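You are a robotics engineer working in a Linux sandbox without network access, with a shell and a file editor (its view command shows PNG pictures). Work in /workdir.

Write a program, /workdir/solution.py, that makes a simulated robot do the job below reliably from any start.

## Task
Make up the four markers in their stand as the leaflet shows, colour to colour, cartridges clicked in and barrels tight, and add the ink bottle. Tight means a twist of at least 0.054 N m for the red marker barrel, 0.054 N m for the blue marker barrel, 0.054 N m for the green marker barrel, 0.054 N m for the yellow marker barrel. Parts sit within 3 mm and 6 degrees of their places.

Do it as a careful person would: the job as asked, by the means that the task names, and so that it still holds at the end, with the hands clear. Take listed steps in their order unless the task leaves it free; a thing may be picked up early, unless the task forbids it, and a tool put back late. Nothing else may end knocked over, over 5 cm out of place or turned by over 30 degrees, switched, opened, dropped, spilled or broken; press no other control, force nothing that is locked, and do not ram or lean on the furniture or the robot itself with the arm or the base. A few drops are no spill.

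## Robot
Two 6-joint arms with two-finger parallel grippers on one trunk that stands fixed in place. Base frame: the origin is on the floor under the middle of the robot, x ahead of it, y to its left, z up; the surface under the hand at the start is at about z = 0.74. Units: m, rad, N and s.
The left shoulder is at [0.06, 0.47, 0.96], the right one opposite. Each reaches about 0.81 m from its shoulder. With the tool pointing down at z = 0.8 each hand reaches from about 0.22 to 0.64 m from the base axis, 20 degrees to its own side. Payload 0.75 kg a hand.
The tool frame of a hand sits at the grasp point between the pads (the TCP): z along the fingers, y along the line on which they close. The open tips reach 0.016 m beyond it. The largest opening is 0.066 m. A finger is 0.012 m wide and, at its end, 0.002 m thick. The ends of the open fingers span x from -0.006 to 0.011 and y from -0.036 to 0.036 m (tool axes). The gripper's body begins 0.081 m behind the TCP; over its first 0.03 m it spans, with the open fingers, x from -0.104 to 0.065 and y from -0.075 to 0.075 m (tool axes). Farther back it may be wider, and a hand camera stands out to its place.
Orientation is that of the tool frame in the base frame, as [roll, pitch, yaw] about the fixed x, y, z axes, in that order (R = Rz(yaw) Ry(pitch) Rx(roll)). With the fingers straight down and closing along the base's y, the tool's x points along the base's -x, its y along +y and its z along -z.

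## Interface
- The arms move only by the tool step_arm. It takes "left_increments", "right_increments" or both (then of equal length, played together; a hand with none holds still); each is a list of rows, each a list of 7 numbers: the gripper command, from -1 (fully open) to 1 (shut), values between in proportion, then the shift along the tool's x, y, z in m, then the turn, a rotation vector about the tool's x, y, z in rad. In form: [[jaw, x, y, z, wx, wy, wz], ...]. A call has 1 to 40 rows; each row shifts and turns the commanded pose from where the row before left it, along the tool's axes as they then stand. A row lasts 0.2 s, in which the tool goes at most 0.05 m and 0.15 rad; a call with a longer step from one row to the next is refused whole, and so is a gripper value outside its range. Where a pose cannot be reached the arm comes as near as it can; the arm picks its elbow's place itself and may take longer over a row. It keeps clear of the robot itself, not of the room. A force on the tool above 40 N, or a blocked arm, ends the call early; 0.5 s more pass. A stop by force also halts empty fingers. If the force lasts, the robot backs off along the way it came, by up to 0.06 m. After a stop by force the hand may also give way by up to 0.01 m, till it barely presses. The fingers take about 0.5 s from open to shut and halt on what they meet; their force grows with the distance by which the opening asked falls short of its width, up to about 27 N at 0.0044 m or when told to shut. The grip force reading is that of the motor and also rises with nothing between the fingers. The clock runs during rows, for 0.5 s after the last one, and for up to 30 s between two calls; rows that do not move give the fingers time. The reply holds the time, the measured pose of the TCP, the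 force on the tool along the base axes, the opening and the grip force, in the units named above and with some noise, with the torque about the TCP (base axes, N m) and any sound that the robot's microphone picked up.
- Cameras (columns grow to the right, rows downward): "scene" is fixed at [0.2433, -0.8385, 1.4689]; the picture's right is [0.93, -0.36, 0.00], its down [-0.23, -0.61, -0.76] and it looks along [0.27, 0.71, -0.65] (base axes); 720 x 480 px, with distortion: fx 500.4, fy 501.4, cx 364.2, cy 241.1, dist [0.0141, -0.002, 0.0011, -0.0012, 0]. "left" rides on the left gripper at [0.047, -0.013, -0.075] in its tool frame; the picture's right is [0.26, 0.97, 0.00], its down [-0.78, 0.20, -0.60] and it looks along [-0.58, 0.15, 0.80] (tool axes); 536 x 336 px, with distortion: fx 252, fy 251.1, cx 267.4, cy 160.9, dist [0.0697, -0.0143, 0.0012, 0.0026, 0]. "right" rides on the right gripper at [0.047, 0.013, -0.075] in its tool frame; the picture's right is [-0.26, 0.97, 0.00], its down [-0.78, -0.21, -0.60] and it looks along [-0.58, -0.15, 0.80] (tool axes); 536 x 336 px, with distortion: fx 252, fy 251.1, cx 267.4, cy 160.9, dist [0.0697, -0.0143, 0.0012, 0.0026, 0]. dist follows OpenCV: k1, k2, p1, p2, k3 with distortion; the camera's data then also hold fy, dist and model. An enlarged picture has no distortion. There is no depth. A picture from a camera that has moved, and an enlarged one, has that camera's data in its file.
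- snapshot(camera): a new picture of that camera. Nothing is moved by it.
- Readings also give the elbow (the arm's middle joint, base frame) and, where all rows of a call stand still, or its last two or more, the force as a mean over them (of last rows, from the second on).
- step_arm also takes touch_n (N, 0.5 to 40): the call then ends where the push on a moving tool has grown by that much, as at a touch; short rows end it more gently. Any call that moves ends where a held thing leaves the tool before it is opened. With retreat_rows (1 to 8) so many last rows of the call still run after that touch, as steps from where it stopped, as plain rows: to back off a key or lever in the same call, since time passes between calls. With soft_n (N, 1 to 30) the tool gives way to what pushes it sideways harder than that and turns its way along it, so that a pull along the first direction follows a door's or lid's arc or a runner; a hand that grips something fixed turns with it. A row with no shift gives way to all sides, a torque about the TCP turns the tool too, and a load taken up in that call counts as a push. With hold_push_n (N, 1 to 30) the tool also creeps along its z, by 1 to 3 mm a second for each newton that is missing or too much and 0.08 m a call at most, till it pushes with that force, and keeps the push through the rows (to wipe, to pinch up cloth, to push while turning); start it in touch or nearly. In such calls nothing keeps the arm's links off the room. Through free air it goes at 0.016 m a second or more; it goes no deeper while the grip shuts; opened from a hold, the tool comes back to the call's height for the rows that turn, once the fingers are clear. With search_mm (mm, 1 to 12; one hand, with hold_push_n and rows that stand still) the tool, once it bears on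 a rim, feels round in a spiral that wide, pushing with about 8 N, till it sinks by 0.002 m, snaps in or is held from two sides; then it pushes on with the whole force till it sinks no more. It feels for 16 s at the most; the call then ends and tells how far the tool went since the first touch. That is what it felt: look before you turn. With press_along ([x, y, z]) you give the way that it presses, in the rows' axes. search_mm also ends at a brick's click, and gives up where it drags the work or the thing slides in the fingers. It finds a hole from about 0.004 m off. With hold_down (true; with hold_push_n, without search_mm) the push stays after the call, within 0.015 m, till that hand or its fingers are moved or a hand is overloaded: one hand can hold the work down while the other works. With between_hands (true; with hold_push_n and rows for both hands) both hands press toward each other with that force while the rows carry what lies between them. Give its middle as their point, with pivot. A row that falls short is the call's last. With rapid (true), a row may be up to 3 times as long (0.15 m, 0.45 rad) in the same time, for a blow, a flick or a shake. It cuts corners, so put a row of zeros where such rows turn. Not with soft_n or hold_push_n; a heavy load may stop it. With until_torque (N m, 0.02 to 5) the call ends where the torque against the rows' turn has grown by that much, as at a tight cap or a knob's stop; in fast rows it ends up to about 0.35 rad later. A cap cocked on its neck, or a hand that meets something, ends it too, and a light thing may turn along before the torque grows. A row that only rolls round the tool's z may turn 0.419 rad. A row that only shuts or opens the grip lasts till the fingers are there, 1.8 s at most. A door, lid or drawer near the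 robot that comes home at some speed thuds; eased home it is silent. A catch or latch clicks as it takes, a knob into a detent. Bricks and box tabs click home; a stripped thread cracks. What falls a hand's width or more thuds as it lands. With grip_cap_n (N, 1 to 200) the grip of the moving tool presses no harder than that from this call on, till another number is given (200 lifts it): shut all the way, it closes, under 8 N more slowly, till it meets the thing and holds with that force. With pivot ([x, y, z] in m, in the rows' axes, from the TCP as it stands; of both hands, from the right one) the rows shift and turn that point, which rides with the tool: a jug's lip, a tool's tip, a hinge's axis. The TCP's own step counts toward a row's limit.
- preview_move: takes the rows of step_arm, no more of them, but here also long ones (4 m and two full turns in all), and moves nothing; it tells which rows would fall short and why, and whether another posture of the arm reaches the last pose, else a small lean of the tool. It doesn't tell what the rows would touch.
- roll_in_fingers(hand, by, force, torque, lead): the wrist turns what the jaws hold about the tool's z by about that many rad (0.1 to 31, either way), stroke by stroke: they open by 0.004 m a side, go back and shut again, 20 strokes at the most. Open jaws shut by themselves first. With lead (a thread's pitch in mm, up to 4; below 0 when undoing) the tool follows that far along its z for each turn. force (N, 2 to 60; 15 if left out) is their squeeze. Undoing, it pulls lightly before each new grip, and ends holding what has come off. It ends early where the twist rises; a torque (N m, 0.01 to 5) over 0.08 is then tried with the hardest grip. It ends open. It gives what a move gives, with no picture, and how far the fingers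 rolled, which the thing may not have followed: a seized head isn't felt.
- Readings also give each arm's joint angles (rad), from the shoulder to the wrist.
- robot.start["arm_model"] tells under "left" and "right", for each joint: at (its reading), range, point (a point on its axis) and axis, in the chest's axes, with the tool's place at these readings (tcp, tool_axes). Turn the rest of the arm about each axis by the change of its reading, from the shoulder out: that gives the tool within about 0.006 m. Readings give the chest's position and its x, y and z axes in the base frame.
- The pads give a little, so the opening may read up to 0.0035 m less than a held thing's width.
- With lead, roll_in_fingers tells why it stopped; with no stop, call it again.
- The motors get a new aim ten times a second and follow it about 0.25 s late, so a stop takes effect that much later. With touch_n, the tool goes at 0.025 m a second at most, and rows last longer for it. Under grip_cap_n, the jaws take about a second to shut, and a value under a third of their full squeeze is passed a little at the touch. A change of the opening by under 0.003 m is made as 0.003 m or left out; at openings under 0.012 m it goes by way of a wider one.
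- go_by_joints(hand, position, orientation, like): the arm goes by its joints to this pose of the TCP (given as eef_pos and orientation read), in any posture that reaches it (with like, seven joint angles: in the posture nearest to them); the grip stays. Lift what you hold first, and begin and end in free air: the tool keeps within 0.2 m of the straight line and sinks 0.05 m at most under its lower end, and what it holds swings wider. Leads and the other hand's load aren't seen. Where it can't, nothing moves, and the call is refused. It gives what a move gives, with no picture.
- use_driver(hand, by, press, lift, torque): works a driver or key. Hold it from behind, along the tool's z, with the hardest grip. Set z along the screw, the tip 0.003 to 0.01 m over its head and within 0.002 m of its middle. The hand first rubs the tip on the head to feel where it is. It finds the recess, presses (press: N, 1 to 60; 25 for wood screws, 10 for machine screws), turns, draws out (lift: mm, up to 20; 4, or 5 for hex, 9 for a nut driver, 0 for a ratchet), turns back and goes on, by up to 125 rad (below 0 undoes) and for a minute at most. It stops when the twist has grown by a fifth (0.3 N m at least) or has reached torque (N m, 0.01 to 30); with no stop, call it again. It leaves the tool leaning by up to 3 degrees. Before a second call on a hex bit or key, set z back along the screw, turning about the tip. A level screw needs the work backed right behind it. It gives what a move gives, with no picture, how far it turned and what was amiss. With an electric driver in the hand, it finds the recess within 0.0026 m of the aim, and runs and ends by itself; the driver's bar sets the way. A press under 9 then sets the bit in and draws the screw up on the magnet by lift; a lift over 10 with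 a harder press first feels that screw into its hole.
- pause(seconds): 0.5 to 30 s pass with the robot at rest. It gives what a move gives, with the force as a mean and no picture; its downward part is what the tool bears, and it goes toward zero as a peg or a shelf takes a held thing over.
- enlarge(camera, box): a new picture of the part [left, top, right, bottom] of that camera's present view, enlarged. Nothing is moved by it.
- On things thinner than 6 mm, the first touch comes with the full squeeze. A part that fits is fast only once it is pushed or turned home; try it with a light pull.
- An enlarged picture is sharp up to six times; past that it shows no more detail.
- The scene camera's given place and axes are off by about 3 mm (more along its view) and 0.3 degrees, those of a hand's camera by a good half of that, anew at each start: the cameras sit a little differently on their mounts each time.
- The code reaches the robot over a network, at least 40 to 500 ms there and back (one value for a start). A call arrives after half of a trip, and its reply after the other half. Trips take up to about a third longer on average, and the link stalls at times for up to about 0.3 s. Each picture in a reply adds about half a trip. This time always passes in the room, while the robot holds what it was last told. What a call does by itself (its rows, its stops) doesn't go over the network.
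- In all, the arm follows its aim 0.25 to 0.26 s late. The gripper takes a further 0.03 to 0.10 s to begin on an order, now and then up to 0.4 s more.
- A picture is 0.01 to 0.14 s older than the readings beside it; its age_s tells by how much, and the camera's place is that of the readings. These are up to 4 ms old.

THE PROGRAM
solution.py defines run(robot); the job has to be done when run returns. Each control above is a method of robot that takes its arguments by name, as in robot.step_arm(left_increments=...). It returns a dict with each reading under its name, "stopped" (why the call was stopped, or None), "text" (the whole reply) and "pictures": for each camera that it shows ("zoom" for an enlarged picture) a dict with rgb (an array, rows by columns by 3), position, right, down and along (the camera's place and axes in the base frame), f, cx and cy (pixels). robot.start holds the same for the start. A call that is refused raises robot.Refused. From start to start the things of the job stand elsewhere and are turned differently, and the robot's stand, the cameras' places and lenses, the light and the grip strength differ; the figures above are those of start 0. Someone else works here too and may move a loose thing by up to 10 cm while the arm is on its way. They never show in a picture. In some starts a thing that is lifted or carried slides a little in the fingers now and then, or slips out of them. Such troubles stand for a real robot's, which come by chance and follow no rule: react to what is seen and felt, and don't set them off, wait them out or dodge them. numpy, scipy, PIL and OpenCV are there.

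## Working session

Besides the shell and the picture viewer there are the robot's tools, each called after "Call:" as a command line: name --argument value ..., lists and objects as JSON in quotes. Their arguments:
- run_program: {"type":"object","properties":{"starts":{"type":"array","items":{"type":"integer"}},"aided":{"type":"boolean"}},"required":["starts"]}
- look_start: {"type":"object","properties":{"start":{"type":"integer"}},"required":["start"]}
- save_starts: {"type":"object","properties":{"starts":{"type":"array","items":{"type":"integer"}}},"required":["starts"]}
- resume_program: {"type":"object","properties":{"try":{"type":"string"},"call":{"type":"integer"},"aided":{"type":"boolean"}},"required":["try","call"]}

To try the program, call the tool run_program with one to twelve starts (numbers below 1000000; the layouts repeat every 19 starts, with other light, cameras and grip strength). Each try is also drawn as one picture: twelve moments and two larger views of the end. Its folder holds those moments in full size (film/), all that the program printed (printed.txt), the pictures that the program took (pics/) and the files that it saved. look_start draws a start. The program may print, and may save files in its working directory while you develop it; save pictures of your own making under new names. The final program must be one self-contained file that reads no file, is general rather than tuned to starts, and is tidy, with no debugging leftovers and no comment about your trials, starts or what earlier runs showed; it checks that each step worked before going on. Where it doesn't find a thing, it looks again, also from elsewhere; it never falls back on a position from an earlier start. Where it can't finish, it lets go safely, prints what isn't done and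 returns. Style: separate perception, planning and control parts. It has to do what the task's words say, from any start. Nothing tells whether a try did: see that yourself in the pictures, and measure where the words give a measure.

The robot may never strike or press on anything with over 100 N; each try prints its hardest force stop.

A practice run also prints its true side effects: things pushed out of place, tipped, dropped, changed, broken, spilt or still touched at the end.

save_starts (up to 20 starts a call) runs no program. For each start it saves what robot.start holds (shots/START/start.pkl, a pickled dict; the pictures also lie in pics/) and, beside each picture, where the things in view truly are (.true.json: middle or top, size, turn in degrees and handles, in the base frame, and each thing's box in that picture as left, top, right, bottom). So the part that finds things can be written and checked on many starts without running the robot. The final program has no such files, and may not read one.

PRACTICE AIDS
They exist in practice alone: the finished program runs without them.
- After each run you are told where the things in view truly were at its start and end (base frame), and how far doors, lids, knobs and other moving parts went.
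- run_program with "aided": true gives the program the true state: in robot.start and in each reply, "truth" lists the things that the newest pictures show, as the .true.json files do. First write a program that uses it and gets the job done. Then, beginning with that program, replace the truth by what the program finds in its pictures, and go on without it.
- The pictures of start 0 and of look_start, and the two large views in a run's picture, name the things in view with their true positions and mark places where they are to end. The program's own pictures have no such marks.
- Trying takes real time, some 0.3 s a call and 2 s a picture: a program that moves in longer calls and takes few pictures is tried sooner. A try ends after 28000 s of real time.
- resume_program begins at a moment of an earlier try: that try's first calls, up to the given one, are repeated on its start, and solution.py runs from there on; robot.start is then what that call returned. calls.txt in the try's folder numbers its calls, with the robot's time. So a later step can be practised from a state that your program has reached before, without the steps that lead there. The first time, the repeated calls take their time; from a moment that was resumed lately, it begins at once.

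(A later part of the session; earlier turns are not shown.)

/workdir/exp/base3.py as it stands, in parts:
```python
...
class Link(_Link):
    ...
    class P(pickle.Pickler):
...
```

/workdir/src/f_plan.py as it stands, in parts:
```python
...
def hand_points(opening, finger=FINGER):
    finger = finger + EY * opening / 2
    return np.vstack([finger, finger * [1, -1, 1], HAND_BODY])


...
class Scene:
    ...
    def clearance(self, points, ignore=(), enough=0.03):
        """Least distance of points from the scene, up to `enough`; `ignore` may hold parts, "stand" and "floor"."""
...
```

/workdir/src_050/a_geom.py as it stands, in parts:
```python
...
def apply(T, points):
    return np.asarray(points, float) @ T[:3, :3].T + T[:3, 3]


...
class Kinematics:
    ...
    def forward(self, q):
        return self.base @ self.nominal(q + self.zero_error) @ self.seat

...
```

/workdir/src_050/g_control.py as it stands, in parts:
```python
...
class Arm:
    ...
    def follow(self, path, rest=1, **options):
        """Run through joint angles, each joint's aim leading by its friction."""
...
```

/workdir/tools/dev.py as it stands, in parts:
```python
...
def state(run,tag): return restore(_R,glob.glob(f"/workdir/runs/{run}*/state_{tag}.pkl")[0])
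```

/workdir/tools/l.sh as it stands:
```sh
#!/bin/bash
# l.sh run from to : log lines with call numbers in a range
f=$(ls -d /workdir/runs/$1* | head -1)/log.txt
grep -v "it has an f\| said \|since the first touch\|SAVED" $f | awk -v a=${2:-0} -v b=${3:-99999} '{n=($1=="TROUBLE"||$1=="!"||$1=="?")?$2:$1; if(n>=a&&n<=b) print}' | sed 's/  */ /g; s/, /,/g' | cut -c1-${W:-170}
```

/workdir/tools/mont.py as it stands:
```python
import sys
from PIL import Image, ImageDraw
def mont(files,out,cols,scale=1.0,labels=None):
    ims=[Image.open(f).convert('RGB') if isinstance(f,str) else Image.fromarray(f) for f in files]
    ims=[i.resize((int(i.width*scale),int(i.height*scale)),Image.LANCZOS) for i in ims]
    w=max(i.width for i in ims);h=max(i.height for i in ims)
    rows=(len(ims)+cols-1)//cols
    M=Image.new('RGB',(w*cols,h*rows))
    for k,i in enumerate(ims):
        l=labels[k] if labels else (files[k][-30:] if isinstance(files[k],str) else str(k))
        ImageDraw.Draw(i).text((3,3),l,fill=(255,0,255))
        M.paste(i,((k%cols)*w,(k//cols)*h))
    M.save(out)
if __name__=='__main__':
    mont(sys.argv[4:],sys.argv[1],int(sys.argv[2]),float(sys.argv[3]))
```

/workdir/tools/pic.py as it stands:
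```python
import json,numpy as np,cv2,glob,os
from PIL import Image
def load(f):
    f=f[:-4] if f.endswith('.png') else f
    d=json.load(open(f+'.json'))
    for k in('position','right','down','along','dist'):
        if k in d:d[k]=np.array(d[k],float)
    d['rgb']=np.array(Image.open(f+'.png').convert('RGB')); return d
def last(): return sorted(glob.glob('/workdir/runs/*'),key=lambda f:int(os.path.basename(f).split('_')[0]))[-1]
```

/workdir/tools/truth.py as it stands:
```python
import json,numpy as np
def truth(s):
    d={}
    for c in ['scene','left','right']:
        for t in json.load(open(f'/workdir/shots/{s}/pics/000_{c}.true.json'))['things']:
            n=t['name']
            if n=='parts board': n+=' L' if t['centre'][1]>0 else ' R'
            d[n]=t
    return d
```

View /workdir/runs/050_start40/film.png

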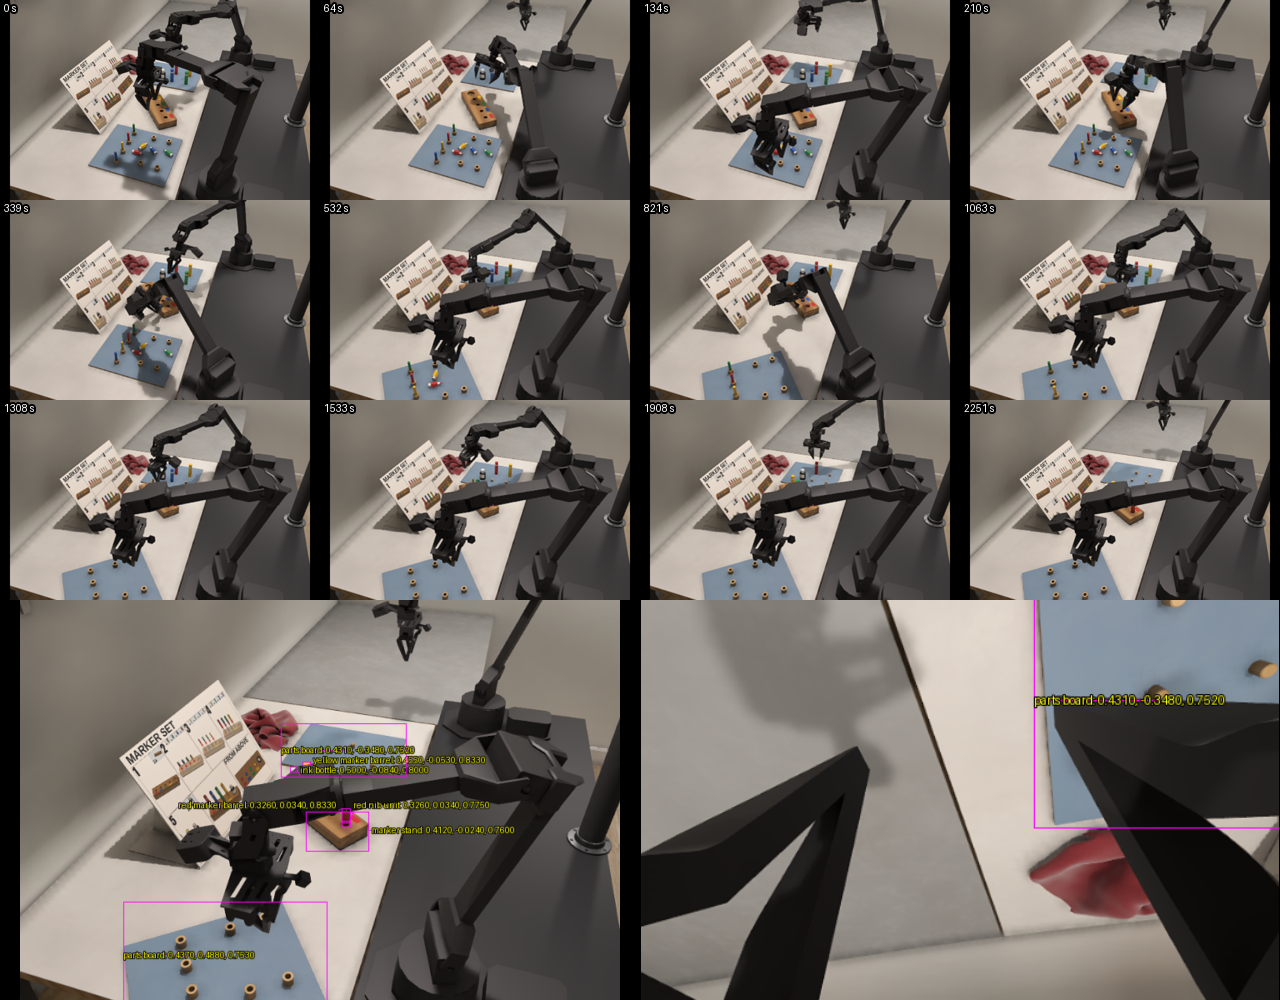

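```bash
cd /workdir && sed -n 195,224p runs/050_start40/calls.txt | cut -c1-220; cat > /tmp/t.py <<'E'
exec(open('/workdir/tools/dev.py').read())
job=state('050_start40','blue_nib_unit');sc=job.scene
f=open('runs/050_start40/follow.pkl','rb');R=[]
while True:
    try: R.append(pickle.load(f))
    except EOFError: break
for n,name,q,aim,*_ in R:
    if 183<=n<=222:
        h=job.left if name=='left' else job.right
        T=h.kin.forward(q);P=apply(T,hand_points(0.03))
        print(n,name,'q',q.round(2),'p',T[:3,3].round(3),'z',T[:3,2].round(2),'low',P[:,2].min().round(3),'clear',round(sc.clearance(P),3),'lag',((aim-q)*1000).round())
E
python3 /tmp/t.py
```

```text
195 447.3 s step_arm
196 448.4 s step_arm
197 449.9 s step_arm
198 451.6 s step_arm
199 454.2 s step_arm
200 454.4 s enlarge
201 456.3 s step_arm
202 458.9 s step_arm
203 460.4 s step_arm
204 463.1 s step_arm
205 464.7 s step_arm
206 467.2 s step_arm
207 468.8 s step_arm
208 471.4 s step_arm
209 473.1 s step_arm
210 475.7 s step_arm
211 477.2 s step_arm
212 479.8 s step_arm
213 481.4 s step_arm
214 484.0 s step_arm
215 485.6 s step_arm
216 487.8 s step_arm
217 492.0 s step_arm
218 500.6 s step_arm
219 504.6 s step_arm
220 504.9 s snapshot
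221 511.4 s step_arm
222 511.7 s snapshot
223 513.6 s step_arm
224 513.9 s enlarge
183 left q [0.69 0.38 2.02 0.09 1.06 0.21] p [0.284 0.265 0.809] z [-0.3   0.16 -0.94] low 0.792 clear 0.03 lag [  3. -31. -15.   0.   3.   5.]
185 left q [0.62 0.82 1.71 1.99 1.27 0.16] p [0.385 0.022 0.874] z [-0.13 -0.99 -0.01] low 0.761 clear 0.021 lag [ -1.  -0. -15.  10.   7.  -2.]
188 right q [ 0.95  0.35  1.44  0.1   0.94 -2.15] p [ 0.353 -0.028  0.973] z [ 0.19  0.34 -0.92] low 0.95 clear 0.03 lag [  3.  -0. -23.  -0.   1.   2.]
189 right q [ 0.95  0.44  1.42  0.09  0.87 -2.16] p [ 0.363 -0.012  0.938] z [ 0.2   0.34 -0.92] low 0.916 clear 0.03 lag [  2.  -4. -18.  -2.  -4.  10.]
191 right q [ 0.96  0.49  1.39  0.08  0.86 -2.12] p [ 0.368 -0.006  0.921] z [ 0.2   0.32 -0.92] low 0.899 clear 0.03 lag [  2.  -4. -16.  -2.   4.   7.]
195 right q [ 0.96  0.54  1.38  0.07  0.83 -2.13] p [0.371 0.    0.898] z [ 0.2   0.31 -0.93] low 0.876 clear 0.03 lag [  2.  -4. -20.  -4.   1.  10.]
199 left q [0.46 0.77 1.84 1.87 1.38 0.1 ] p [0.395 0.091 0.876] z [-0.13 -0.99 -0.  ] low 0.762 clear -0.001 lag [ -6. -36.  -5.  -3.   4.   3.]
202 left q [0.32 0.75 1.9  1.74 1.46 0.08] p [0.401 0.15  0.876] z [-0.14 -0.99  0.  ] low 0.762 clear -0.0 lag [ -5. -37.  -3.   3.   3.   3.]
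204 right q [ 0.96  0.49  1.26  0.07  1.   -2.12] p [0.373 0.001 0.956] z [ 0.2   0.31 -0.93] low 0.935 clear 0.03 lag [  0. -48. -17.  -0.   3.   4.]
206 left q [0.16 0.74 1.92 1.6  1.54 0.07] p [0.409 0.209 0.878] z [-0.15 -0.99  0.  ] low 0.764 clear -0.001 lag [ -6. -38.   2.   3.   1.   4.]
208 right q [ 0.96  0.47  1.1   0.06  1.18 -2.11] p [0.373 0.001 1.016] z [ 0.2   0.31 -0.93] low 0.994 clear 0.03 lag [  1. -44. -28.  -2.  13.  -3.]
210 left q [0.   0.74 1.91 1.45 1.61 0.08] p [0.418 0.271 0.878] z [-0.15 -0.99 -0.  ] low 0.765 clear -0.001 lag [ -0.   1. -12.   5.   3.  -2.]
212 right q [ 0.96  0.5   0.84  0.06  1.41 -2.11] p [ 0.373 -0.     1.079] z [ 0.21  0.31 -0.93] low 1.057 clear 0.03 lag [ -1.   0. -26.   4.   9.   2.]
214 left q [-0.14  0.76  1.84  1.32  1.69  0.11] p [0.428 0.329 0.878] z [-0.15 -0.99 -0.  ] low 0.765 clear 0.018 lag [ -8.  -1. -10.   1.   2.   4.]
216 right q [ 0.96  0.59  0.55  0.05  1.62 -2.11] p [ 0.373 -0.001  1.116] z [ 0.21  0.3  -0.93] low 1.095 clear 0.03 lag [ -0.   1. -30.   0.  13.   1.]
217 left q [-0.34 -0.32  2.1   0.02  1.34 -0.28] p [0.299 0.552 1.002] z [-0. -0. -1.] low 0.984 clear 0.03 lag [  8. -24.   7.  -2. -15.   9.]
218 right q [-0.36 -0.32  2.11  0.06  1.34 -0.3 ] p [ 0.3   -0.551  1.   ] z [ 0. -0. -1.] low 0.983 clear 0.03 lag [  2. -24.  -1.   4.  -1.   7.]
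219 right q [0.65 0.32 1.52 0.49 1.01 1.49] p [ 0.408 -0.101  0.969] z [ 0.02  0.47 -0.88] low 0.949 clear 0.03 lag [ -1.  -3. -13.  10.  -3.  -2.]
221 right q [ 0.48  0.78  1.04  0.32  1.39 -1.92] p [ 0.502 -0.171  0.867] z [-0.18  0.19 -0.97] low 0.848 clear 0.03 lag [ -0.  -4. -21.  -1.  10.   4.]
```

```bash
cd /workdir && tools/l.sh 050_start38 225 330 | cut -c1-130; echo; tools/l.sh 050_start48 60 1400 | grep "stroke\|locate\|TROUBLE\|force\|done\|front" | cut -c1-150
```

```text
 228 probe r [0.2,-0.0,2.9] lag [0,20,10,1,-4,-3] w 0.0152
 233 stand v52 ([-0.5,0.3,-0.8,0.1,0.0,-0.0],0.97,308) 
 234 seat v53 ([-0.1,0.5,-0.8,0.1,-0.1,-0.2],0.96,87) 
234 done green nib unit 420.8 cpu 52
 238 inspect v54 ([0.1,-2.0,1.2,1.4,-0.1,0.7],0.8,126) 
238 pick yellow nib unit L merit -0.83 tilt 42 open 26 432.0
 249 take l [-0.2,0.1,0.3] lag [-2,22,5,-2,0,7] w 0.0259
 250 shut l [-0.2,0.4,-0.1] lag [-2,21,5,-3,0,3] w 0.0174
 251 lifted l [-0.8,0.2,-0.7] lag [-1,-21,9,1,5,-4] w 0.0174
 252 held v55 ([-0.3,-0.1,-0.3,1.0,0.2,0.3],0.86,118) 
TROUBLE 252 trouble Trouble("the yellow nib unit can't be handed over as it is held") ['advance','deliver','receive']
 258 locate v56 ([-0.2,-0.5,0.3,1.2,-0.2,0.1],0.98,376) ('',array([ 0.4444,-0.059 ,-0.7537]))
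TROUBLE 259 trouble Trouble("the yellow nib unit can't be handed over as it is held") ['advance','deliver','receive']
 261 locate v57 ([-0.9,0.7,0.6,1.3,-0.1,-0.1],0.98,378) ('',array([ 0.4443,-0.0578,-0.7563]))
TROUBLE 262 trouble Trouble("the yellow nib unit can't be handed over as it is held") ['advance','deliver','receive']
 264 locate v58 ([0.8,-0.0,0.7,1.4,-0.2,0.1],0.98,376) ('',array([ 0.4448,-0.0584,-0.7554]))
 280 stock yellow nib unit 0.35 [0.511 0.424 0.746] lying None
 283 inspect v61 ([0.1,0.0,0.5,0.6,0.3,-1.0],0.74,120) 
283 pick yellow nib unit L merit 2.09 tilt 10 open 35 518.1
 292 take l [1.3,-0.2,-0.2] lag [-3,22,-4,7,-7,-13] w 0.0353
 293 shut l [1.6,-0.8,-0.2] lag [-3,22,-4,1,-6,-9] w 0.0175
 294 lifted l [-0.7,-0.3,0.5] lag [-3,-20,-6,-3,-2,-2] w 0.0175
 295 held v62 ([-0.4,-0.3,0.6,-0.3,-0.5,-0.0],0.83,105) 
 297 held v63 ([-0.7,-4.4,-0.0,-3.3,2.4,29.2],0.91,104) 
 299 held v64 ([0.0,0.2,-0.1,-0.0,0.0,-0.3],0.87,101) 
 303 meet v65 ([1.7,2.6,0.7,0.2,0.1,0.0],0.87,70) 
 305 meet v66 ([0.1,0.5,0.1,-0.1,0.1,0.2],0.88,75) 
 313 received r [0.7,1.5,0.0] lag [2,17,-1,4,-3,-2] w 0.0152
 316 held v67 ([0.4,0.3,0.6,-0.9,0.5,0.5],0.73,92) 
 319 stand v68 ([0.6,-0.1,-0.9,0.1,0.1,-0.0],0.96,112) 
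 321 held v69 ([-0.1,-0.0,0.2,0.1,-0.0,0.1],0.86,103) 
 323 stand v70 ([-0.2,-0.3,-0.1,-0.0,-0.0,-0.0],0.95,80) 

 68 front 0.24000000000000013 0.6712338917774876
68 stroke L recess [-0.099 -0.011 0. ] lean 10 to [ 0.3356 -0.0315 1.5232]
 85 force [-2.8794 -0.5772 -4. ] 
 92 locate v31 ([12.4,-1.2,1.1,0.6,-0.8,5.2],1.0,415) ('',array([ 0.3374,-0.0191,1.6136]))
149 done green nib unit 329.5 cpu 45
314 done yellow nib unit 546.6 cpu 52
367 done blue nib unit 636.2 cpu 57
465 done red nib unit 788.1 cpu 67
518 done green ink cartridge 874.7 cpu 72
573 done yellow ink cartridge 964.4 cpu 77
629 done blue ink cartridge 1055.1 cpu 80
684 done red ink cartridge 1145.3 cpu 83
791 done red marker barrel 1369.7 cpu 87
898 done blue marker barrel 1582.0 cpu 91
1005 done green marker barrel 1802.0 cpu 93
1110 done yellow marker barrel 2016.2 cpu 96
1172 done ink bottle 2102.4 cpu 97
1172 stroke R side [-0.16 0.02 -0.02] [-0.003 0.012 0. ] lean 30 to [ 0.336 -0.0079 1.5936]
 1180 force [ 0.0829 2.9673 -0. ] 
 1187 locate v176 ([-6.3,-1.4,0.6,2.0,-0.2,0.2],0.98,319) ('',array([ 0.3375,-0.0142,1.5979]))
1187 stroke R side [-0.16 0.02 -0.02] [-0.003 0.012 0. ] lean 30 to [ 0.3372 -0.0023 1.5823]
 1195 force [ 0.3045 3.1944 -0. ] 
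 1202 locate v177 ([-6.7,0.2,0.6,2.0,-0.2,0.3],0.98,318) ('',array([ 0.337 ,-0.009 ,1.5867]))
1202 stroke R side [-0.16 0.02 -0.02] [-0.003 0.012 0. ] lean 30 to [0.3368 0.003 1.5712]
 1210 force [-0.0563 2.7295 -0. ] 
 1217 locate v178 ([-6.3,0.1,1.7,1.0,0.8,0.4],0.95,331) ('',array([ 0.3368,-0.0033,1.5782]))
1217 stroke R side [-0.11 0.07 -0.02] [ 0.025 -0.005 0. ] lean 50 to [ 0.3504 -0.0028 1.6758]
 1228 force [ 0.8094 0.182 -0. ] 
 1235 locate v179 None ('',None)
 1237 locate v180 ([0.7,-1.9,0.8,1.3,-0.2,1.8],0.98,317) ('',array([ 0.3522,-0.0019,1.7067]))
1237 stroke R side [-0.11 -0.07 -0.02] [-0.035 -0.012 0. ] lean 40 to [ 0.3321 -0.0037 1.5612]
 1248 force [-1.5959 -0.2662 -0. ] 
 1255 locate v181 ([-0.1,1.5,0.2,-0.5,0.0,-1.9],0.93,284) ('',array([ 0.3305,-0.0038,1.5286]))
1255 stroke L side [ 0.16 0.02 -0.02] [ 0.002 -0.012 0. ] lean 20 to [ 0.33 -0.0157 1.5441]
 1265 force [-0.3174 -1.8064 -0. ] 
 1272 locate v182 ([8.4,-1.1,-1.1,-2.6,-1.3,-0.7],0.82,262) ('',array([ 0.3314,-0.0074,1.5321]))
1272 stroke L side [ 0.16 0.02 -0.02] [ 0.002 -0.012 0. ] lean 20 to [ 0.3309 -0.0193 1.5477]
 1281 force [ 0.0916 -2.3294 -0. ] 
 1288 locate v183 ([9.7,-0.7,-1.2,-2.5,-1.1,-1.0],0.83,272) ('',array([ 0.3319,-0.0096,1.5308]))
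1288 stroke R side [-0.16 -0.02 -0.02] [0.003 0.012 0. ] lean 20 to [0.3323 0.0023 1.5463]
 1297 force [ 0.2248 2.436 -0. ] 
 1304 locate v184 ([-7.6,-0.8,0.3,3.0,0.3,-0.5],0.98,318) ('',array([ 0.3329,-0.0053,1.5377]))
1304 stroke R side [-0.16 -0.02 -0.02] [0.003 0.012 0. ] lean 20 to [0.3333 0.0066 1.5532]
 1313 force [ 0.8324 2.6513 -0. ] 
 1320 locate v185 ([-7.3,-0.6,0.5,3.0,0.2,-0.2],0.98,318) ('',array([ 0.3338,-0.0007,1.5503]))
```

```bash
cd /workdir && cat src/f_shove.py
```

```text
# ======================================================================
# Planning: sliding the stand. Points on the table are complex numbers; a place is a middle and a heading.
# ======================================================================

STAND_GYRATION = 0.124   # the lever at which the stand turns as readily as it slides
FINGERTIP = np.array([0.003, 0.0, TIP_Z])
STROKE_STEP, STROKE_STEPS = 0.0125, 14
HOLE_LEAN = 0.36   # fingers that lean more ride up out of a hole


def planar(points):
    points = np.asarray(points)
    return points[..., 0] + 1j * points[..., 1]


def spatial(point, height=0.0):
    return np.array([point.real, point.imag, height])


def cross(a, b):
    return (np.conj(a) * b).imag


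def on_stand(middles, headings, points):
    return np.asarray(middles)[..., None] + np.exp(1j * np.asarray(headings))[..., None] * points


def outside(points, half):
    return np.maximum(np.abs(points.real) - half[0], np.abs(points.imag) - half[1])


def corners(half):
    return np.array([a * half[0] + 1j * b * half[1] for a in (-1, 1) for b in (-1, 1)])


def travel(before, after):
    """How far the stand's parts go between two poses, on the whole."""
    change = place_of(inv(before) @ after)
    return math.hypot(norm(change[:2]), STAND_GYRATION * change[2])


def closer_than(room, part):
    """A measure of how far places of the stand are from leaving some room round a loose part."""
    axis = planar(apply(part.T, np.linspace(0, part.shape.length, 4)[:, None] * EZ))

    def shortfall(middles, headings):
        local = (axis - np.asarray(middles)[..., None]) * np.exp(-1j * np.asarray(headings))[..., None]
        return room + part.shape.radius - outside(local, STAND_HALF).min(-1)
    return shortfall


def measured(shortfall, stand):
    return shortfall(planar(stand[:3, 3]), heading(stand[:3, 0]))


def both(first, second):
    return lambda middles, headings: np.maximum(first(middles, headings), second(middles, headings))


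def crowding(scene, middles, headings):
    """How far the stand at each of many places intrudes on the other things, or goes over the table's edge."""
    own = on_stand(middles, headings, corners(STAND_HALF))
    terms = [own.real.max(-1) - scene.back, max(scene.front, BODY_FRONT + 0.02) - own.real.min(-1)]
    for board in scene.boards.values():
        middle, turn = planar(board[:3, 3]), planar(board[:3, 0])
        terms.append(0.004 - outside((own - middle) / turn, BOARD_HALF).min(-1))
        local = (middle + turn * corners(BOARD_HALF) - middles[..., None]) * np.exp(-1j * headings)[..., None]
        terms.append(0.004 - outside(local, STAND_HALF).min(-1))
    for part in scene.things():
        if not part.in_stand and not scene.on_board(part.middle):
            terms.append(closer_than(0.015, part)(middles, headings))
    return np.maximum(np.max(terms, 0), 0.0)


def within_reach(scene, parts, reaches):
    """A measure of how far places are from having some parts' seats over the table and within each (arm, distance)."""
    def shortfall(middles, headings):
        sockets = on_stand(middles, headings, np.array([scene.socket(part) for part in parts]))
        terms = [np.abs(sockets - planar(kin.shoulder)).max(-1) - reach for kin, reach in reaches]
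        return np.max(terms + [max(scene.front, BODY_FRONT + 0.09) - sockets.real.min(-1)], 0)
    return shortfall


def near_to(stand, distance=0.044, angle=0.47):
    """A measure of how far places are from being within a distance and an angle of a given one."""
    def shortfall(middles, headings):
        turn = wrap(headings - heading(stand[:3, 0]))
        return np.maximum(np.abs(middles - planar(stand[:3, 3])) - distance, 0.1 * (np.abs(turn) - angle))
    return shortfall


def contacts(scene):
    """The ways to slide the stand: a point of it, a direction, a wall's inward normal (0 in a hole) and a cost."""
    holes = {"bottle": (RECESS_X, 0.0), "red": (SOCKET_X["red"], 0.5)}
    ways = [(x, np.exp(1j * angle), 0, cost) for name, (x, cost) in holes.items() if name not in scene.filled()
            for angle in np.arange(24) * math.pi / 12]
    walls = [(x - normal * STAND_HALF[1], normal) for normal in (1j, -1j) for x in np.linspace(-0.11, 0.11, 7)]
    walls += [(1j * y - normal * STAND_HALF[0], normal) for normal in (1, -1) for y in (-0.02, 0.0, 0.02)]
    ways += [(point, normal * np.exp(1j * angle), normal, 0.2) for point, normal in walls for angle in (-0.2, 0.0, 0.2)]
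    return [np.array(column) for column in zip(*ways)]


def balks(barred, kin, tips, ways):
    """Whether strokes of an arm from some places in some directions are like barred ones (arm, place, direction, radius)."""
    return sum(((ways * np.conj(way)).real > 0.9) & (np.abs(tips - tip) < radius)
               for other, tip, way, radius in barred if other is kin) > 0


def slide(scene, arms, middles, headings, barred):
    """Places and costs after every step of every straight stroke from each of some places (step, place, stroke).

    Fingers in a hole take their point of the stand along; on a wall they slide, and push only square to it.
    """
    points, directions, normals, costs = contacts(scene)
    way = on_stand(0j, headings, directions)
    tip = on_stand(middles, headings, points)
    wall_ends = np.where(normals.real, STAND_HALF[1], STAND_HALF[0])
    middles, headings = middles[:, None], headings[:, None]
    allowed, worst, trail = crowding(scene, middles, headings), np.zeros(way.shape), []
    awkward = np.array([np.zeros(way.shape) + 99 * balks(barred, kin, tip, way) for kin in arms])
    for step in range(STROKE_STEPS):
        lever, inward = tip + way * STROKE_STEP * step - middles, normals * np.exp(1j * headings)
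        in_hole = way - 1j * lever * cross(lever, way) / (STAND_GYRATION ** 2 + np.abs(lever) ** 2)
        on_wall = inward * (inward.conj() * way).real / (1 + (cross(lever, inward) / STAND_GYRATION) ** 2)
        force = np.where(normals, on_wall, in_hole)
        slipping = (np.abs(cross(inward, way)) > 0.5) | (np.abs(cross(lever, inward)) > wall_ends - 0.015)
        middles = middles + STROKE_STEP * force
        headings = headings + STROKE_STEP * cross(lever, force) / STAND_GYRATION ** 2
        worst = np.maximum(worst, 100 * (crowding(scene, middles, headings) - allowed) + 99 * slipping)
        for k, kin in enumerate(arms):
            for at in (tip + way * STROKE_STEP * (step + 1), tip - way * 0.02 * np.abs(normals)):
                out = at - planar(kin.shoulder)
                lean = np.maximum(np.abs(out) - 0.575, 0) / 0.2
                overhang = lean * np.maximum(-(way.conj() * out).real / np.abs(out), 0)
                cramped = np.minimum(at.real - 0.025, (at - 0.075 * way * np.abs(normals)).real) < BODY_FRONT
                beyond = (lean > np.where(normals, 0.75, HOLE_LEAN)) | (overhang > 0.45) | cramped
                awkward[k] = np.maximum(awkward[k], overhang + 0.5 * lean + 99 * beyond)
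        trail.append((middles, headings, 1 + costs + 0.03 * step + worst + awkward.min(0)))
    return [np.array(column) for column in zip(*trail)]


class Stroke:
    """A straight run of the shut fingers, in a hole of the stand or against its side."""

    def __init__(self, scene, contact, steps, middle, heading_after):
        point, direction, normal, _ = (column[contact] for column in contacts(scene))
        self.way = scene.stand[:3, :3] @ spatial(direction)
        self.in_hole, self.stand = normal == 0, stand_pose([middle.real, middle.imag, heading_after])
        play, depth = (-0.005, 0.02) if not self.in_hole else (0.012, 0.010) if point == RECESS_X else (0.0, 0.006)
        at = apply(scene.stand, spatial(point, -depth))
        self.start = at if self.in_hole else at - 0.022 * (scene.stand[:3, :3] @ spatial(normal))
        self.stations = [at + self.way * play, at + self.way * (play + steps * STROKE_STEP)]
        self.kin = self.R = None

    def bar(self, kin, radius):
        return kin, planar(self.stations[0]), planar(self.way), radius

    def tools(self, R):
        return [pose(R, point) @ pose(p=-FINGERTIP) for point in (self.start, *self.stations)]

    def has_room(self, scene, R):
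        points, before, room = hand_points(0.0), scene.stand, True
        for stand, T in zip((before, before, self.stand), self.tools(R)):
            scene.put_stand(stand)
            room = (room and scene.clearance(apply(T, points), ["stand", "floor"], 0.009) > 0.008
                    and scene.clearance(apply(T, points[points[:, 2] < -0.03]), (), 0.009) > 0.008)
        scene.put_stand(before)
        return room

    def choose_hand(self, scene, arms):
        """Find the arm and the orientation that suit the stroke best. Returns whether there are any."""
        arms = [kin for kin in arms if not balks(scene.failed_strokes, kin, planar(self.stations[0]), planar(self.way))]
        options = []
        for lean, azimuth, spin in itertools.product(np.radians([0, 10, 20, 30, 40, 50]), np.arange(12) * math.pi / 6,
                                                     np.arange(8) * math.pi / 4):
            R = pointing(azimuth, lean, spin)
            overhang = -R[:, 2] @ self.way + 0.1 * (1 - R[:, 0] @ self.way)
            unfit = overhang > 0.55 or (self.in_hole and lean > HOLE_LEAN) or (azimuth and not lean)
            if unfit or not self.has_room(scene, R):
                continue
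            first, _, last = self.tools(R)
            for kin in arms:
                joints = [kin.inverse(T, 0.05) for T in (raised(first, 0.06), first, last, raised(last, 0.06))]
                if all(q is not None for q in joints) and np.ptp(joints, axis=0).max() < 0.9:
                    ease = min(0.2, *(kin.leeway(q) for q in joints))
                    options.append((3 * ease - 2 * max(overhang, 0) - 0.3 * lean - 0.1 * abs(joints[1][5]), kin, R))
        if options:
            _, self.kin, self.R = best_of(options)
        return bool(options)


def opening_strokes(scene, arms, shortfall, barred):
    """The first stroke of the cheapest run of strokes that does away with a shortfall, and the first half of it."""
    middles, headings = planar(scene.stand[None, :3, 3]), np.array([heading(scene.stand[:3, 0])])
    idle, spent, firsts = 100 * (measured(shortfall, scene.stand) + 0.015), np.zeros(1), None
    for depth in range(4):
        middles, headings, costs = slide(scene, arms, middles, headings, barred)
        spent = (costs + spent[:, None]).ravel()
        if depth == 0:
            openings, best = (middles[:, 0], headings[:, 0]), np.full(spent.shape, math.inf)
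        firsts = np.arange(len(spent)) if depth == 0 else np.broadcast_to(firsts[:, None], costs.shape).ravel()
        middles, headings = middles.ravel(), headings.ravel()
        total = spent + 100 * np.maximum(shortfall(middles, headings) + 0.015, 0) + 100 * crowding(scene, middles, headings)
        total += 40 * np.maximum(BODY_FRONT + 0.1 - on_stand(middles, headings, corners(STAND_HALF)).real.min(-1), 0)
        np.minimum.at(best, firsts, total)
        order = np.argsort(total)[:6000]
        cells = np.round(np.column_stack([middles.real, middles.imag, 0.12 * headings])[order] / 0.02)
        beam = order[np.sort(np.unique(cells, axis=0, return_index=True)[1])[:60]]
        middles, headings, firsts = middles[beam], headings[beam], firsts[beam]
        spent = spent[beam] + 12 * np.maximum(shortfall(middles, headings), 0)   # gains are better made early
    last, contact = np.unravel_index(np.argmin(best), openings[0].shape)
    steps = [] if best.min() > idle + 4 else [last] + [last // 2] * int(last > 4)
    return [Stroke(scene, contact, step + 1, openings[0][step, contact], openings[1][step, contact]) for step in steps]


def next_stroke(scene, arms, shortfall):
    """The best stroke toward doing away with a shortfall that an arm has room for, or None."""
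    barred = list(scene.failed_strokes)
    for _ in range(15):
        strokes = opening_strokes(scene, arms, shortfall, barred)
        if not strokes:
            break
        for stroke in strokes:
            if stroke.choose_hand(scene, arms):
                return stroke
        barred += [strokes[0].bar(kin, 0.045) for kin in arms]
    return None
```

```bash
cd /workdir && cat tools/t15.py; ls tools; for d in runs/04[58]_start* runs/050_start*; do echo -n "${d:5}: "; grep -c " stroke " $d/log.txt; done | tr '\n' ' '
```

```text
exec(open('/workdir/tools/sim.py').read().split("if __name__")[0]);exec(open('/workdir/tools/top.py').read())
rng=np.random.default_rng(int(os.environ.get('SEED',0)));ims=[]
def go(sc,arms,f,log,tr):
    for i in range(8):
        m,h=planar(sc.stand[:3,3]),heading(sc.stand[:3,0])
        if f(m,h)<=0: return
        s=next_stroke(sc,arms,f)
        if s is None: log.append(f'STUCK {f(m,h)*1000:.0f}');return
        n=norm(s.stations[1]-s.stations[0]);p=apply(inv(sc.stand),s.stations[0])
        log.append(f"{'L' if s.kin is arms[0] else 'R'}{('rec' if p[0]>0 else 'red') if s.in_hole else 'side'}{n*1000:.0f}/{math.degrees(angle_between(s.R[:,2],-EZ)):.0f}")
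        sc.put_stand(stand_pose(place_of(s.stand)+rng.normal(0,1,3)*[.003+.05*n,.003+.05*n,.02+.6*n]));tr.append(sc.stand)
    log.append('MANY')
for s in map(int,sys.argv[1:] or range(19)):
    L,R,sc=layout(s);home=sc.stand;log=[];t0=time.time();tr=[]
    go(sc,(L,R),within_reach(sc,[sc.parts[BARREL,c] for c in COLOURS],[(R,.58),(L,.725)]),log,tr);work=sc.stand;log.append('||');n=len(tr)
    for p in sc.parts.values():
        if p.shape is not BOTTLE: p.T=sc.seat(p);p.in_stand=True
    if norm((apply(home,[RECESS_X,0,0])-R.shoulder)[:2])<.66: go(sc,(L,R),near_to(home),log,tr)
    log.append('|b|');sc.put_in(sc.parts[BOTTLE,None])
    go(sc,(L,R),near_to(home),log,tr)
    print(s,*log,round(time.time()-t0,1))
    end=sc.stand;sc.put_stand(work)
    ims.append(top(sc,.15,.75,-.45,.3,400,text=str(s),stands=[(home,(0,0,0)),(end,(255,0,0))]))
mont(ims,'v/a.png',5,1)
an2.py
an3.py
an4.py
an5.py
an6.py
an7.py
an8.py
b.sh
dev.py
final.py
l.sh
lay.py
lint.py
m.py
mm.py
mont.py
pic.py
sim.py
sub.py
t1.py
t10.py
t11.py
t12.py
t13.py
t14.py
t15.py
t16.py
t17.py
t18.py
t19.py
t2.py
t20.py
t21.py
t22.py
t23.py
t24.py
t25.py
t26.py
t27.py
t28.py
t3.py
t4.py
t5.py
t6.py
t7.py
t8.py
t9.py
top.py
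truth.py
045_start13: 2 045_start15: 5 045_start16: 4 045_start18: 5 045_start3: 2 045_start5: 6 045_start6: 5 045_start8: 3 048_start19: 3 048_start20: 6 048_start21: 2 048_start23: 3 048_start25: 5 048_start26: 12 048_start28: 1 048_start29: 5 048_start30: 5 048_start31: 4 048_start33: 4 048_start36: 6 050_start38: 5 050_start39: 7 050_start40: 3 050_start41: 4 050_start42: 3 050_start43: 22 050_start44: 5 050_start45: 11 050_start46: 3 050_start47: 2 050_start48: 10 050_start50: 4 
```

```bash
cd /workdir && cat tools/sim.py | head -40; for s in 43 45; do tools/l.sh 050_start$s 60 1400 | grep "stroke\|locate\|TROUBLE\|force\|done.*\(bottle\)\|front\|stopped" | sed 's/locate v[0-9]* ([^)]*)//' | cut -c1-130; echo; done
```

```text
exec(open('/workdir/tools/dev.py').read())
import time
def layout(s):
    t=truth(s);st=pickle.load(open(f'/workdir/shots/{s}/start.pkl','rb'))
    K={h:Kinematics(st['arm_model'][h],np.array([0,0,.96])) for h in('left','right')}
    sc=Scene();sc.unseen=0;S=t['marker stand'];sc.stand=stand_pose([*S['centre'][:2],np.radians(S['yaw'])])
    b=t['parts board L'];B=sc.boards[1]=pose(rot(EZ*np.radians(b['yaw']+90)),[*b['centre'][:2],BOARD_TOP])
    if 'parts board R' in t: b=t['parts board R'];sc.boards[-1]=pose(rot(EZ*np.radians(b['yaw']+90)),[*b['centre'][:2],BOARD_TOP])
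    else:
        c=np.mean([t[f'{c} marker barrel']['centre'] for c in COLOURS if f'{c} marker barrel' in t],0);sc.boards[-1]=pose(p=[c[0]+.06,c[1]-.017,BOARD_TOP])
    sc.add_collars([B@shift(x,y) for x,y in[(-.111,-.083),(-.041,-.084),(-.111,.067),(-.04,.067),(.055,-.089),(.055,-.031),(.055,.027),(.055,.085)]])
    for p in sc.parts.values():
        if p.name in t: sc.rest(p,true_pose(t[p.name],p.shape))
    sc.back=B[0,3]+.16+.075;sc.front=round((B[0,3]-.215)/.05,0)*.05-.01
    return K['left'],K['right'],sc
if __name__=='__main__':
  for s in range(19):
    L,R,sc=layout(s);sc.stand=stand_pose([max(.38,sc.front+.08),-.08,.9]);log=[];t0=time.time()
    for i in range(10):
        P=[p for p in sc.things() if p.shape is NIB and not p.in_stand]
        if not P: break
        w=best_of((w[0],p) for p in P for w in [best_transfer(L,sc,p)] if w)
        if w: p=w[1];p.T=sc.seat(p);p.in_stand=True;log.append(f'{p.colour} {w[0]:.1f}');continue
        w=best_of((w[0],p,w) for p in P for w in [best_restaging(L,sc,p)] if w)
        if not w: log.append('STUCK');break
        sc.rest(w[1],w[2][3]);log.append(f're-{w[1].colour} op{w[2][2]*1000:.0f}')
    print(s,log,round(time.time()-t0,1))
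 84 force [-4.3995 -4.1535 -4. ] 
 91  ('',array([ 0.4251,-0.136 ,-2.4999]))
91 stroke R side [-0.11 -0.07 -0.02] [ 0.009 -0.008 0. ] lean 20 to [ 0.4292 -0.1415 -2.549 ]
 99 force [-0.6211 -2.9118 -0. ] 
 106  ('',array([ 0.4291,-0.1413,-2.5579]))
106 stroke R recess [-0.006 -0.011 0. ] lean 0 to [ 0.4221 -0.1503 -2.533 ]
 116 force [-2.3245 -2.8896 -4. ] 
 123  ('',array([ 0.4243,-0.1479,-2.5368]))
123 stroke R recess [0.005 0.011 0. ] lean 10 to [ 0.4311 -0.1388 -2.5617]
 131 force [ 3.8771 4.3841 -4. ] 
 138  ('',array([ 0.4286,-0.1416,-2.553 ]))
138 stroke R recess [-0.006 -0.011 0. ] lean 0 to [ 0.4216 -0.1506 -2.5281]
 146 force [-1.8999 -2.4302 -4. ] 
 153  ('',array([ 0.4246,-0.1485,-2.5237]))
153 stroke R recess [0.002 0.012 0. ] lean 10 to [ 0.4288 -0.1392 -2.5589]
 161 force [ 2.9817 4.2669 -4. ] 
 168  ('',array([ 0.427 ,-0.143 ,-2.5444]))
168 stroke R recess [-0.005 -0.011 0. ] lean 0 to [ 0.4201 -0.1521 -2.5195]
 178 force [-2.0903 -2.6962 -4. ] 
 185  ('',array([ 0.4238,-0.1491,-2.5148]))
185 stroke R recess [0.002 0.012 0. ] lean 10 to [ 0.428 -0.1398 -2.55 ]
 194 force [ 2.8787 4.4646 -4. ] 
 201  ('',array([ 0.4259,-0.1442,-2.5357]))
220 stroke R recess [-0.005 -0.011 0. ] lean 0 to [ 0.4191 -0.1533 -2.5108]
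 230 force [-2.0502 -2.5561 -4. ] 
 237  ('',array([ 0.4223,-0.151 ,-2.5047]))
237 stroke R recess [0.002 0.012 0. ] lean 10 to [ 0.4263 -0.1416 -2.5399]
 247 force [ 2.9976 4.3949 -4. ] 
 254  ('',array([ 0.4242,-0.1463,-2.5209]))
254 stroke R recess [0.005 0.011 0. ] lean 10 to [ 0.4309 -0.1371 -2.5458]
 ! 263 stopped in row 2 (right hand) the force on the tool passed its limit at 40 N (the readings are from after the stop); the co
 263 force [ 2.4824 3.0804 -4. ] 
 270  ('',array([ 0.4279,-0.1408,-2.5323]))
270 stroke R recess [-0.005 -0.011 0. ] lean 0 to [ 0.4211 -0.15 -2.5074]
 278 force [-2.0323 -2.8099 -4. ] 
 285  ('',array([ 0.4247,-0.1472,-2.5041]))
285 stroke R recess [0.002 0.012 0. ] lean 10 to [ 0.4288 -0.1378 -2.5393]
 295 force [ 2.8841 4.2602 -4. ] 
 302  ('',array([ 0.4266,-0.1418,-2.5222]))
302 stroke R recess [-0.005 -0.011 0. ] lean 0 to [ 0.4199 -0.151 -2.4973]
 310 force [-2.0947 -2.6328 -4. ] 
 317  ('',array([ 0.4226,-0.1495,-2.4896]))
317 stroke R recess [0.002 0.012 0. ] lean 10 to [ 0.4266 -0.14 -2.5248]
 ! 324 stopped in row 2 (right hand) the force on the tool passed its limit at 40 N (the readings are from after the stop); the co
 324 force [ 1.1838 1.4102 -4. ] 
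 331  ('',array([ 0.4235,-0.1485,-2.4934]))
331 stroke R red [-0.106 0.14 0. ] lean 20 to [ 0.3723 -0.0479 -1.8433]
 355 force [-1.6113 3.1445 -4. ] 
 362  ('',array([ 0.3786,-0.0506,-1.7831]))
404 stroke L red [-0.053 -0.034 0. ] lean 10 to [ 0.3454 -0.0872 -1.5963]
 417 force [-1.9183 -1.2938 -4. ] 
 424  ('',array([ 0.3465,-0.086 ,-1.5841]))
 ! 883 stopped in row 29 (right hand) the torque grew by the amount asked; the commanded pose is now the measured one
 ! 981 stopped in row 28 (right hand) the torque grew by the amount asked; the commanded pose is now the measured one
 ! 1075 stopped in row 28 (right hand) the torque grew by the amount asked; the commanded pose is now the measured one
 ! 1173 stopped in row 8 (right hand) the torque grew by the amount asked; the commanded pose is now the measured one
1191 stroke R recess [0.076 0.043 0. ] lean 20 to [ 0.3886 -0.0466 -1.2648]
 1206 force [ 2.528 3.3624 -4. ] 
 1213  ('',array([ 0.3876,-0.0557,-1.2285]))
1213 stroke L side [-0.04 -0.07 -0.02] [0.118 0.071 0. ] lean 30 to [ 0.4969 -0.0332 -1.5711]
 1237 force [ 1.8424 -0.9044 -0. ] 
 1244  ('',array([ 0.4736,-0.0517,-1.8634]))
1244 stroke L side [-0.11 -0.07 -0.02] [ 0.099 -0.053 0. ] lean 30 to [ 0.5339 -0.0842 -2.2997]
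 1262 force [ 3.4122 -3.4756 -0. ] 
 1269  ('',array([ 0.5272,-0.0838,-2.3499]))
1269 stroke R recess [-0. 0.037 0. ] lean 20 to [ 0.5349 -0.0548 -2.4592]
 1281 force [ 2.0773 4.1636 -4. ] 
 1288  ('',array([ 0.5318,-0.0587,-2.4449]))
1330 done ink bottle 2387.4 cpu 131
1330 stroke R side [ 0.11 0.07 -0.02] [-0.029 0.023 0. ] lean 10 to [ 0.519 -0.0424 -2.5863]
 1341 force [-2.1098 1.1045 -0. ] 
 1348  ('',array([ 0.52 ,-0.0438,-2.5907]))

 61 front 0.30000000000000016 0.7287724486197849
61 stroke R side [-0.11 -0.07 -0.02] [-0.137 -0.008 0. ] lean 0 to [ 0.4025 -0.1449 1.0996]
 83 force [-7.5415 -2.515 -0. ] 
 90  ('',array([ 0.3988,-0.1539,1.0437]))
90 stroke R recess [ 0.1 -0. 0. ] lean 20 to [ 0.4728 -0.1339 0.7317]
 107 force [ 4.8137 2.37 -4. ] 
 114  ('',array([ 0.467 ,-0.1316,0.6999]))
114 stroke R red [-0.031 0.021 0. ] lean 10 to [ 0.4452 -0.1219 0.5581]
 123 force [-2.8617 0.1672 -4. ] 
 130  ('',array([ 0.4472,-0.1257,0.5582]))
 ! 726 stopped in row 13 (right hand) the torque grew by the amount asked; the commanded pose is now the measured one
 ! 832 stopped in row 32 (right hand) the torque grew by the amount asked; the commanded pose is now the measured one
 ! 932 stopped in row 31 (right hand) the torque grew by the amount asked; the commanded pose is now the measured one
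 ! 1022 stopped in row 28 (right hand) the torque grew by the amount asked; the commanded pose is now the measured one
1036 stroke R side [-0.11 0.07 -0.02] [ 0.103 -0.109 0. ] lean 40 to [ 0.5139 -0.1878 1.1284]
 1058 force [ 0.7413 -1.8273 -0. ] 
 1065  ('',array([ 0.5064,-0.1775,1.1874]))
1065 stroke R side [-0.11 0.07 -0.02] [ 0.021 -0.014 0. ] lean 30 to [ 0.5191 -0.1823 1.2849]
 1075 force [ 0.8855 -1.1241 -0. ] 
 1082  ('',array([ 0.5163,-0.1807,1.2716]))
1082 stroke R side [-0.16 0.02 -0.02] [0.001 0.012 0. ] lean 20 to [ 0.5198 -0.1693 1.256 ]
 1090 force [ 1.5718 2.7521 -0. ] 
 1097  ('',array([ 0.5203,-0.1735,1.2745]))
1097 stroke R side [-0.11 -0.07 -0.02] [-0.012 0.004 0. ] lean 30 to [ 0.5136 -0.1714 1.2245]
 1106 force [-1.7884 0.1617 -0. ] 
 1113  ('',array([ 0.5138,-0.1716,1.2231]))
1151 done ink bottle 2123.0 cpu 115
1151 stroke R side [-0.16 0.02 -0.02] [0.002 0.012 0. ] lean 20 to [ 0.5185 -0.1598 1.2061]
 1159 force [ 1.6538 2.9786 -0. ] 
 1166  ('',array([ 0.5174,-0.165 ,1.2188]))
1166 stroke R side [-0.11 0.07 -0.02] [ 0.021 -0.013 0. ] lean 30 to [ 0.5303 -0.1694 1.3164]
 1176 force [ 1.7561 -0.714 -0. ] 
 1183  ('',array([ 0.5273,-0.1688,1.3121]))
1183 stroke R side [-0.11 0.07 -0.02] [ 0.034 -0.017 0. ] lean 20 to [ 0.5471 -0.1731 1.4576]
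 1194 force [ 1.2534 -0.0364 -0. ] 
 1201  ('',array([ 0.547 ,-0.1725,1.4718]))
1201 stroke R side [-0.11 -0.07 -0.02] [-0.06 0.018 0. ] lean 40 to [ 0.5109 -0.1651 1.2267]
 1217 force [-3.933 1.5544 -0. ] 
 1224  ('',array([ 0.5126,-0.155 ,1.1869]))
```

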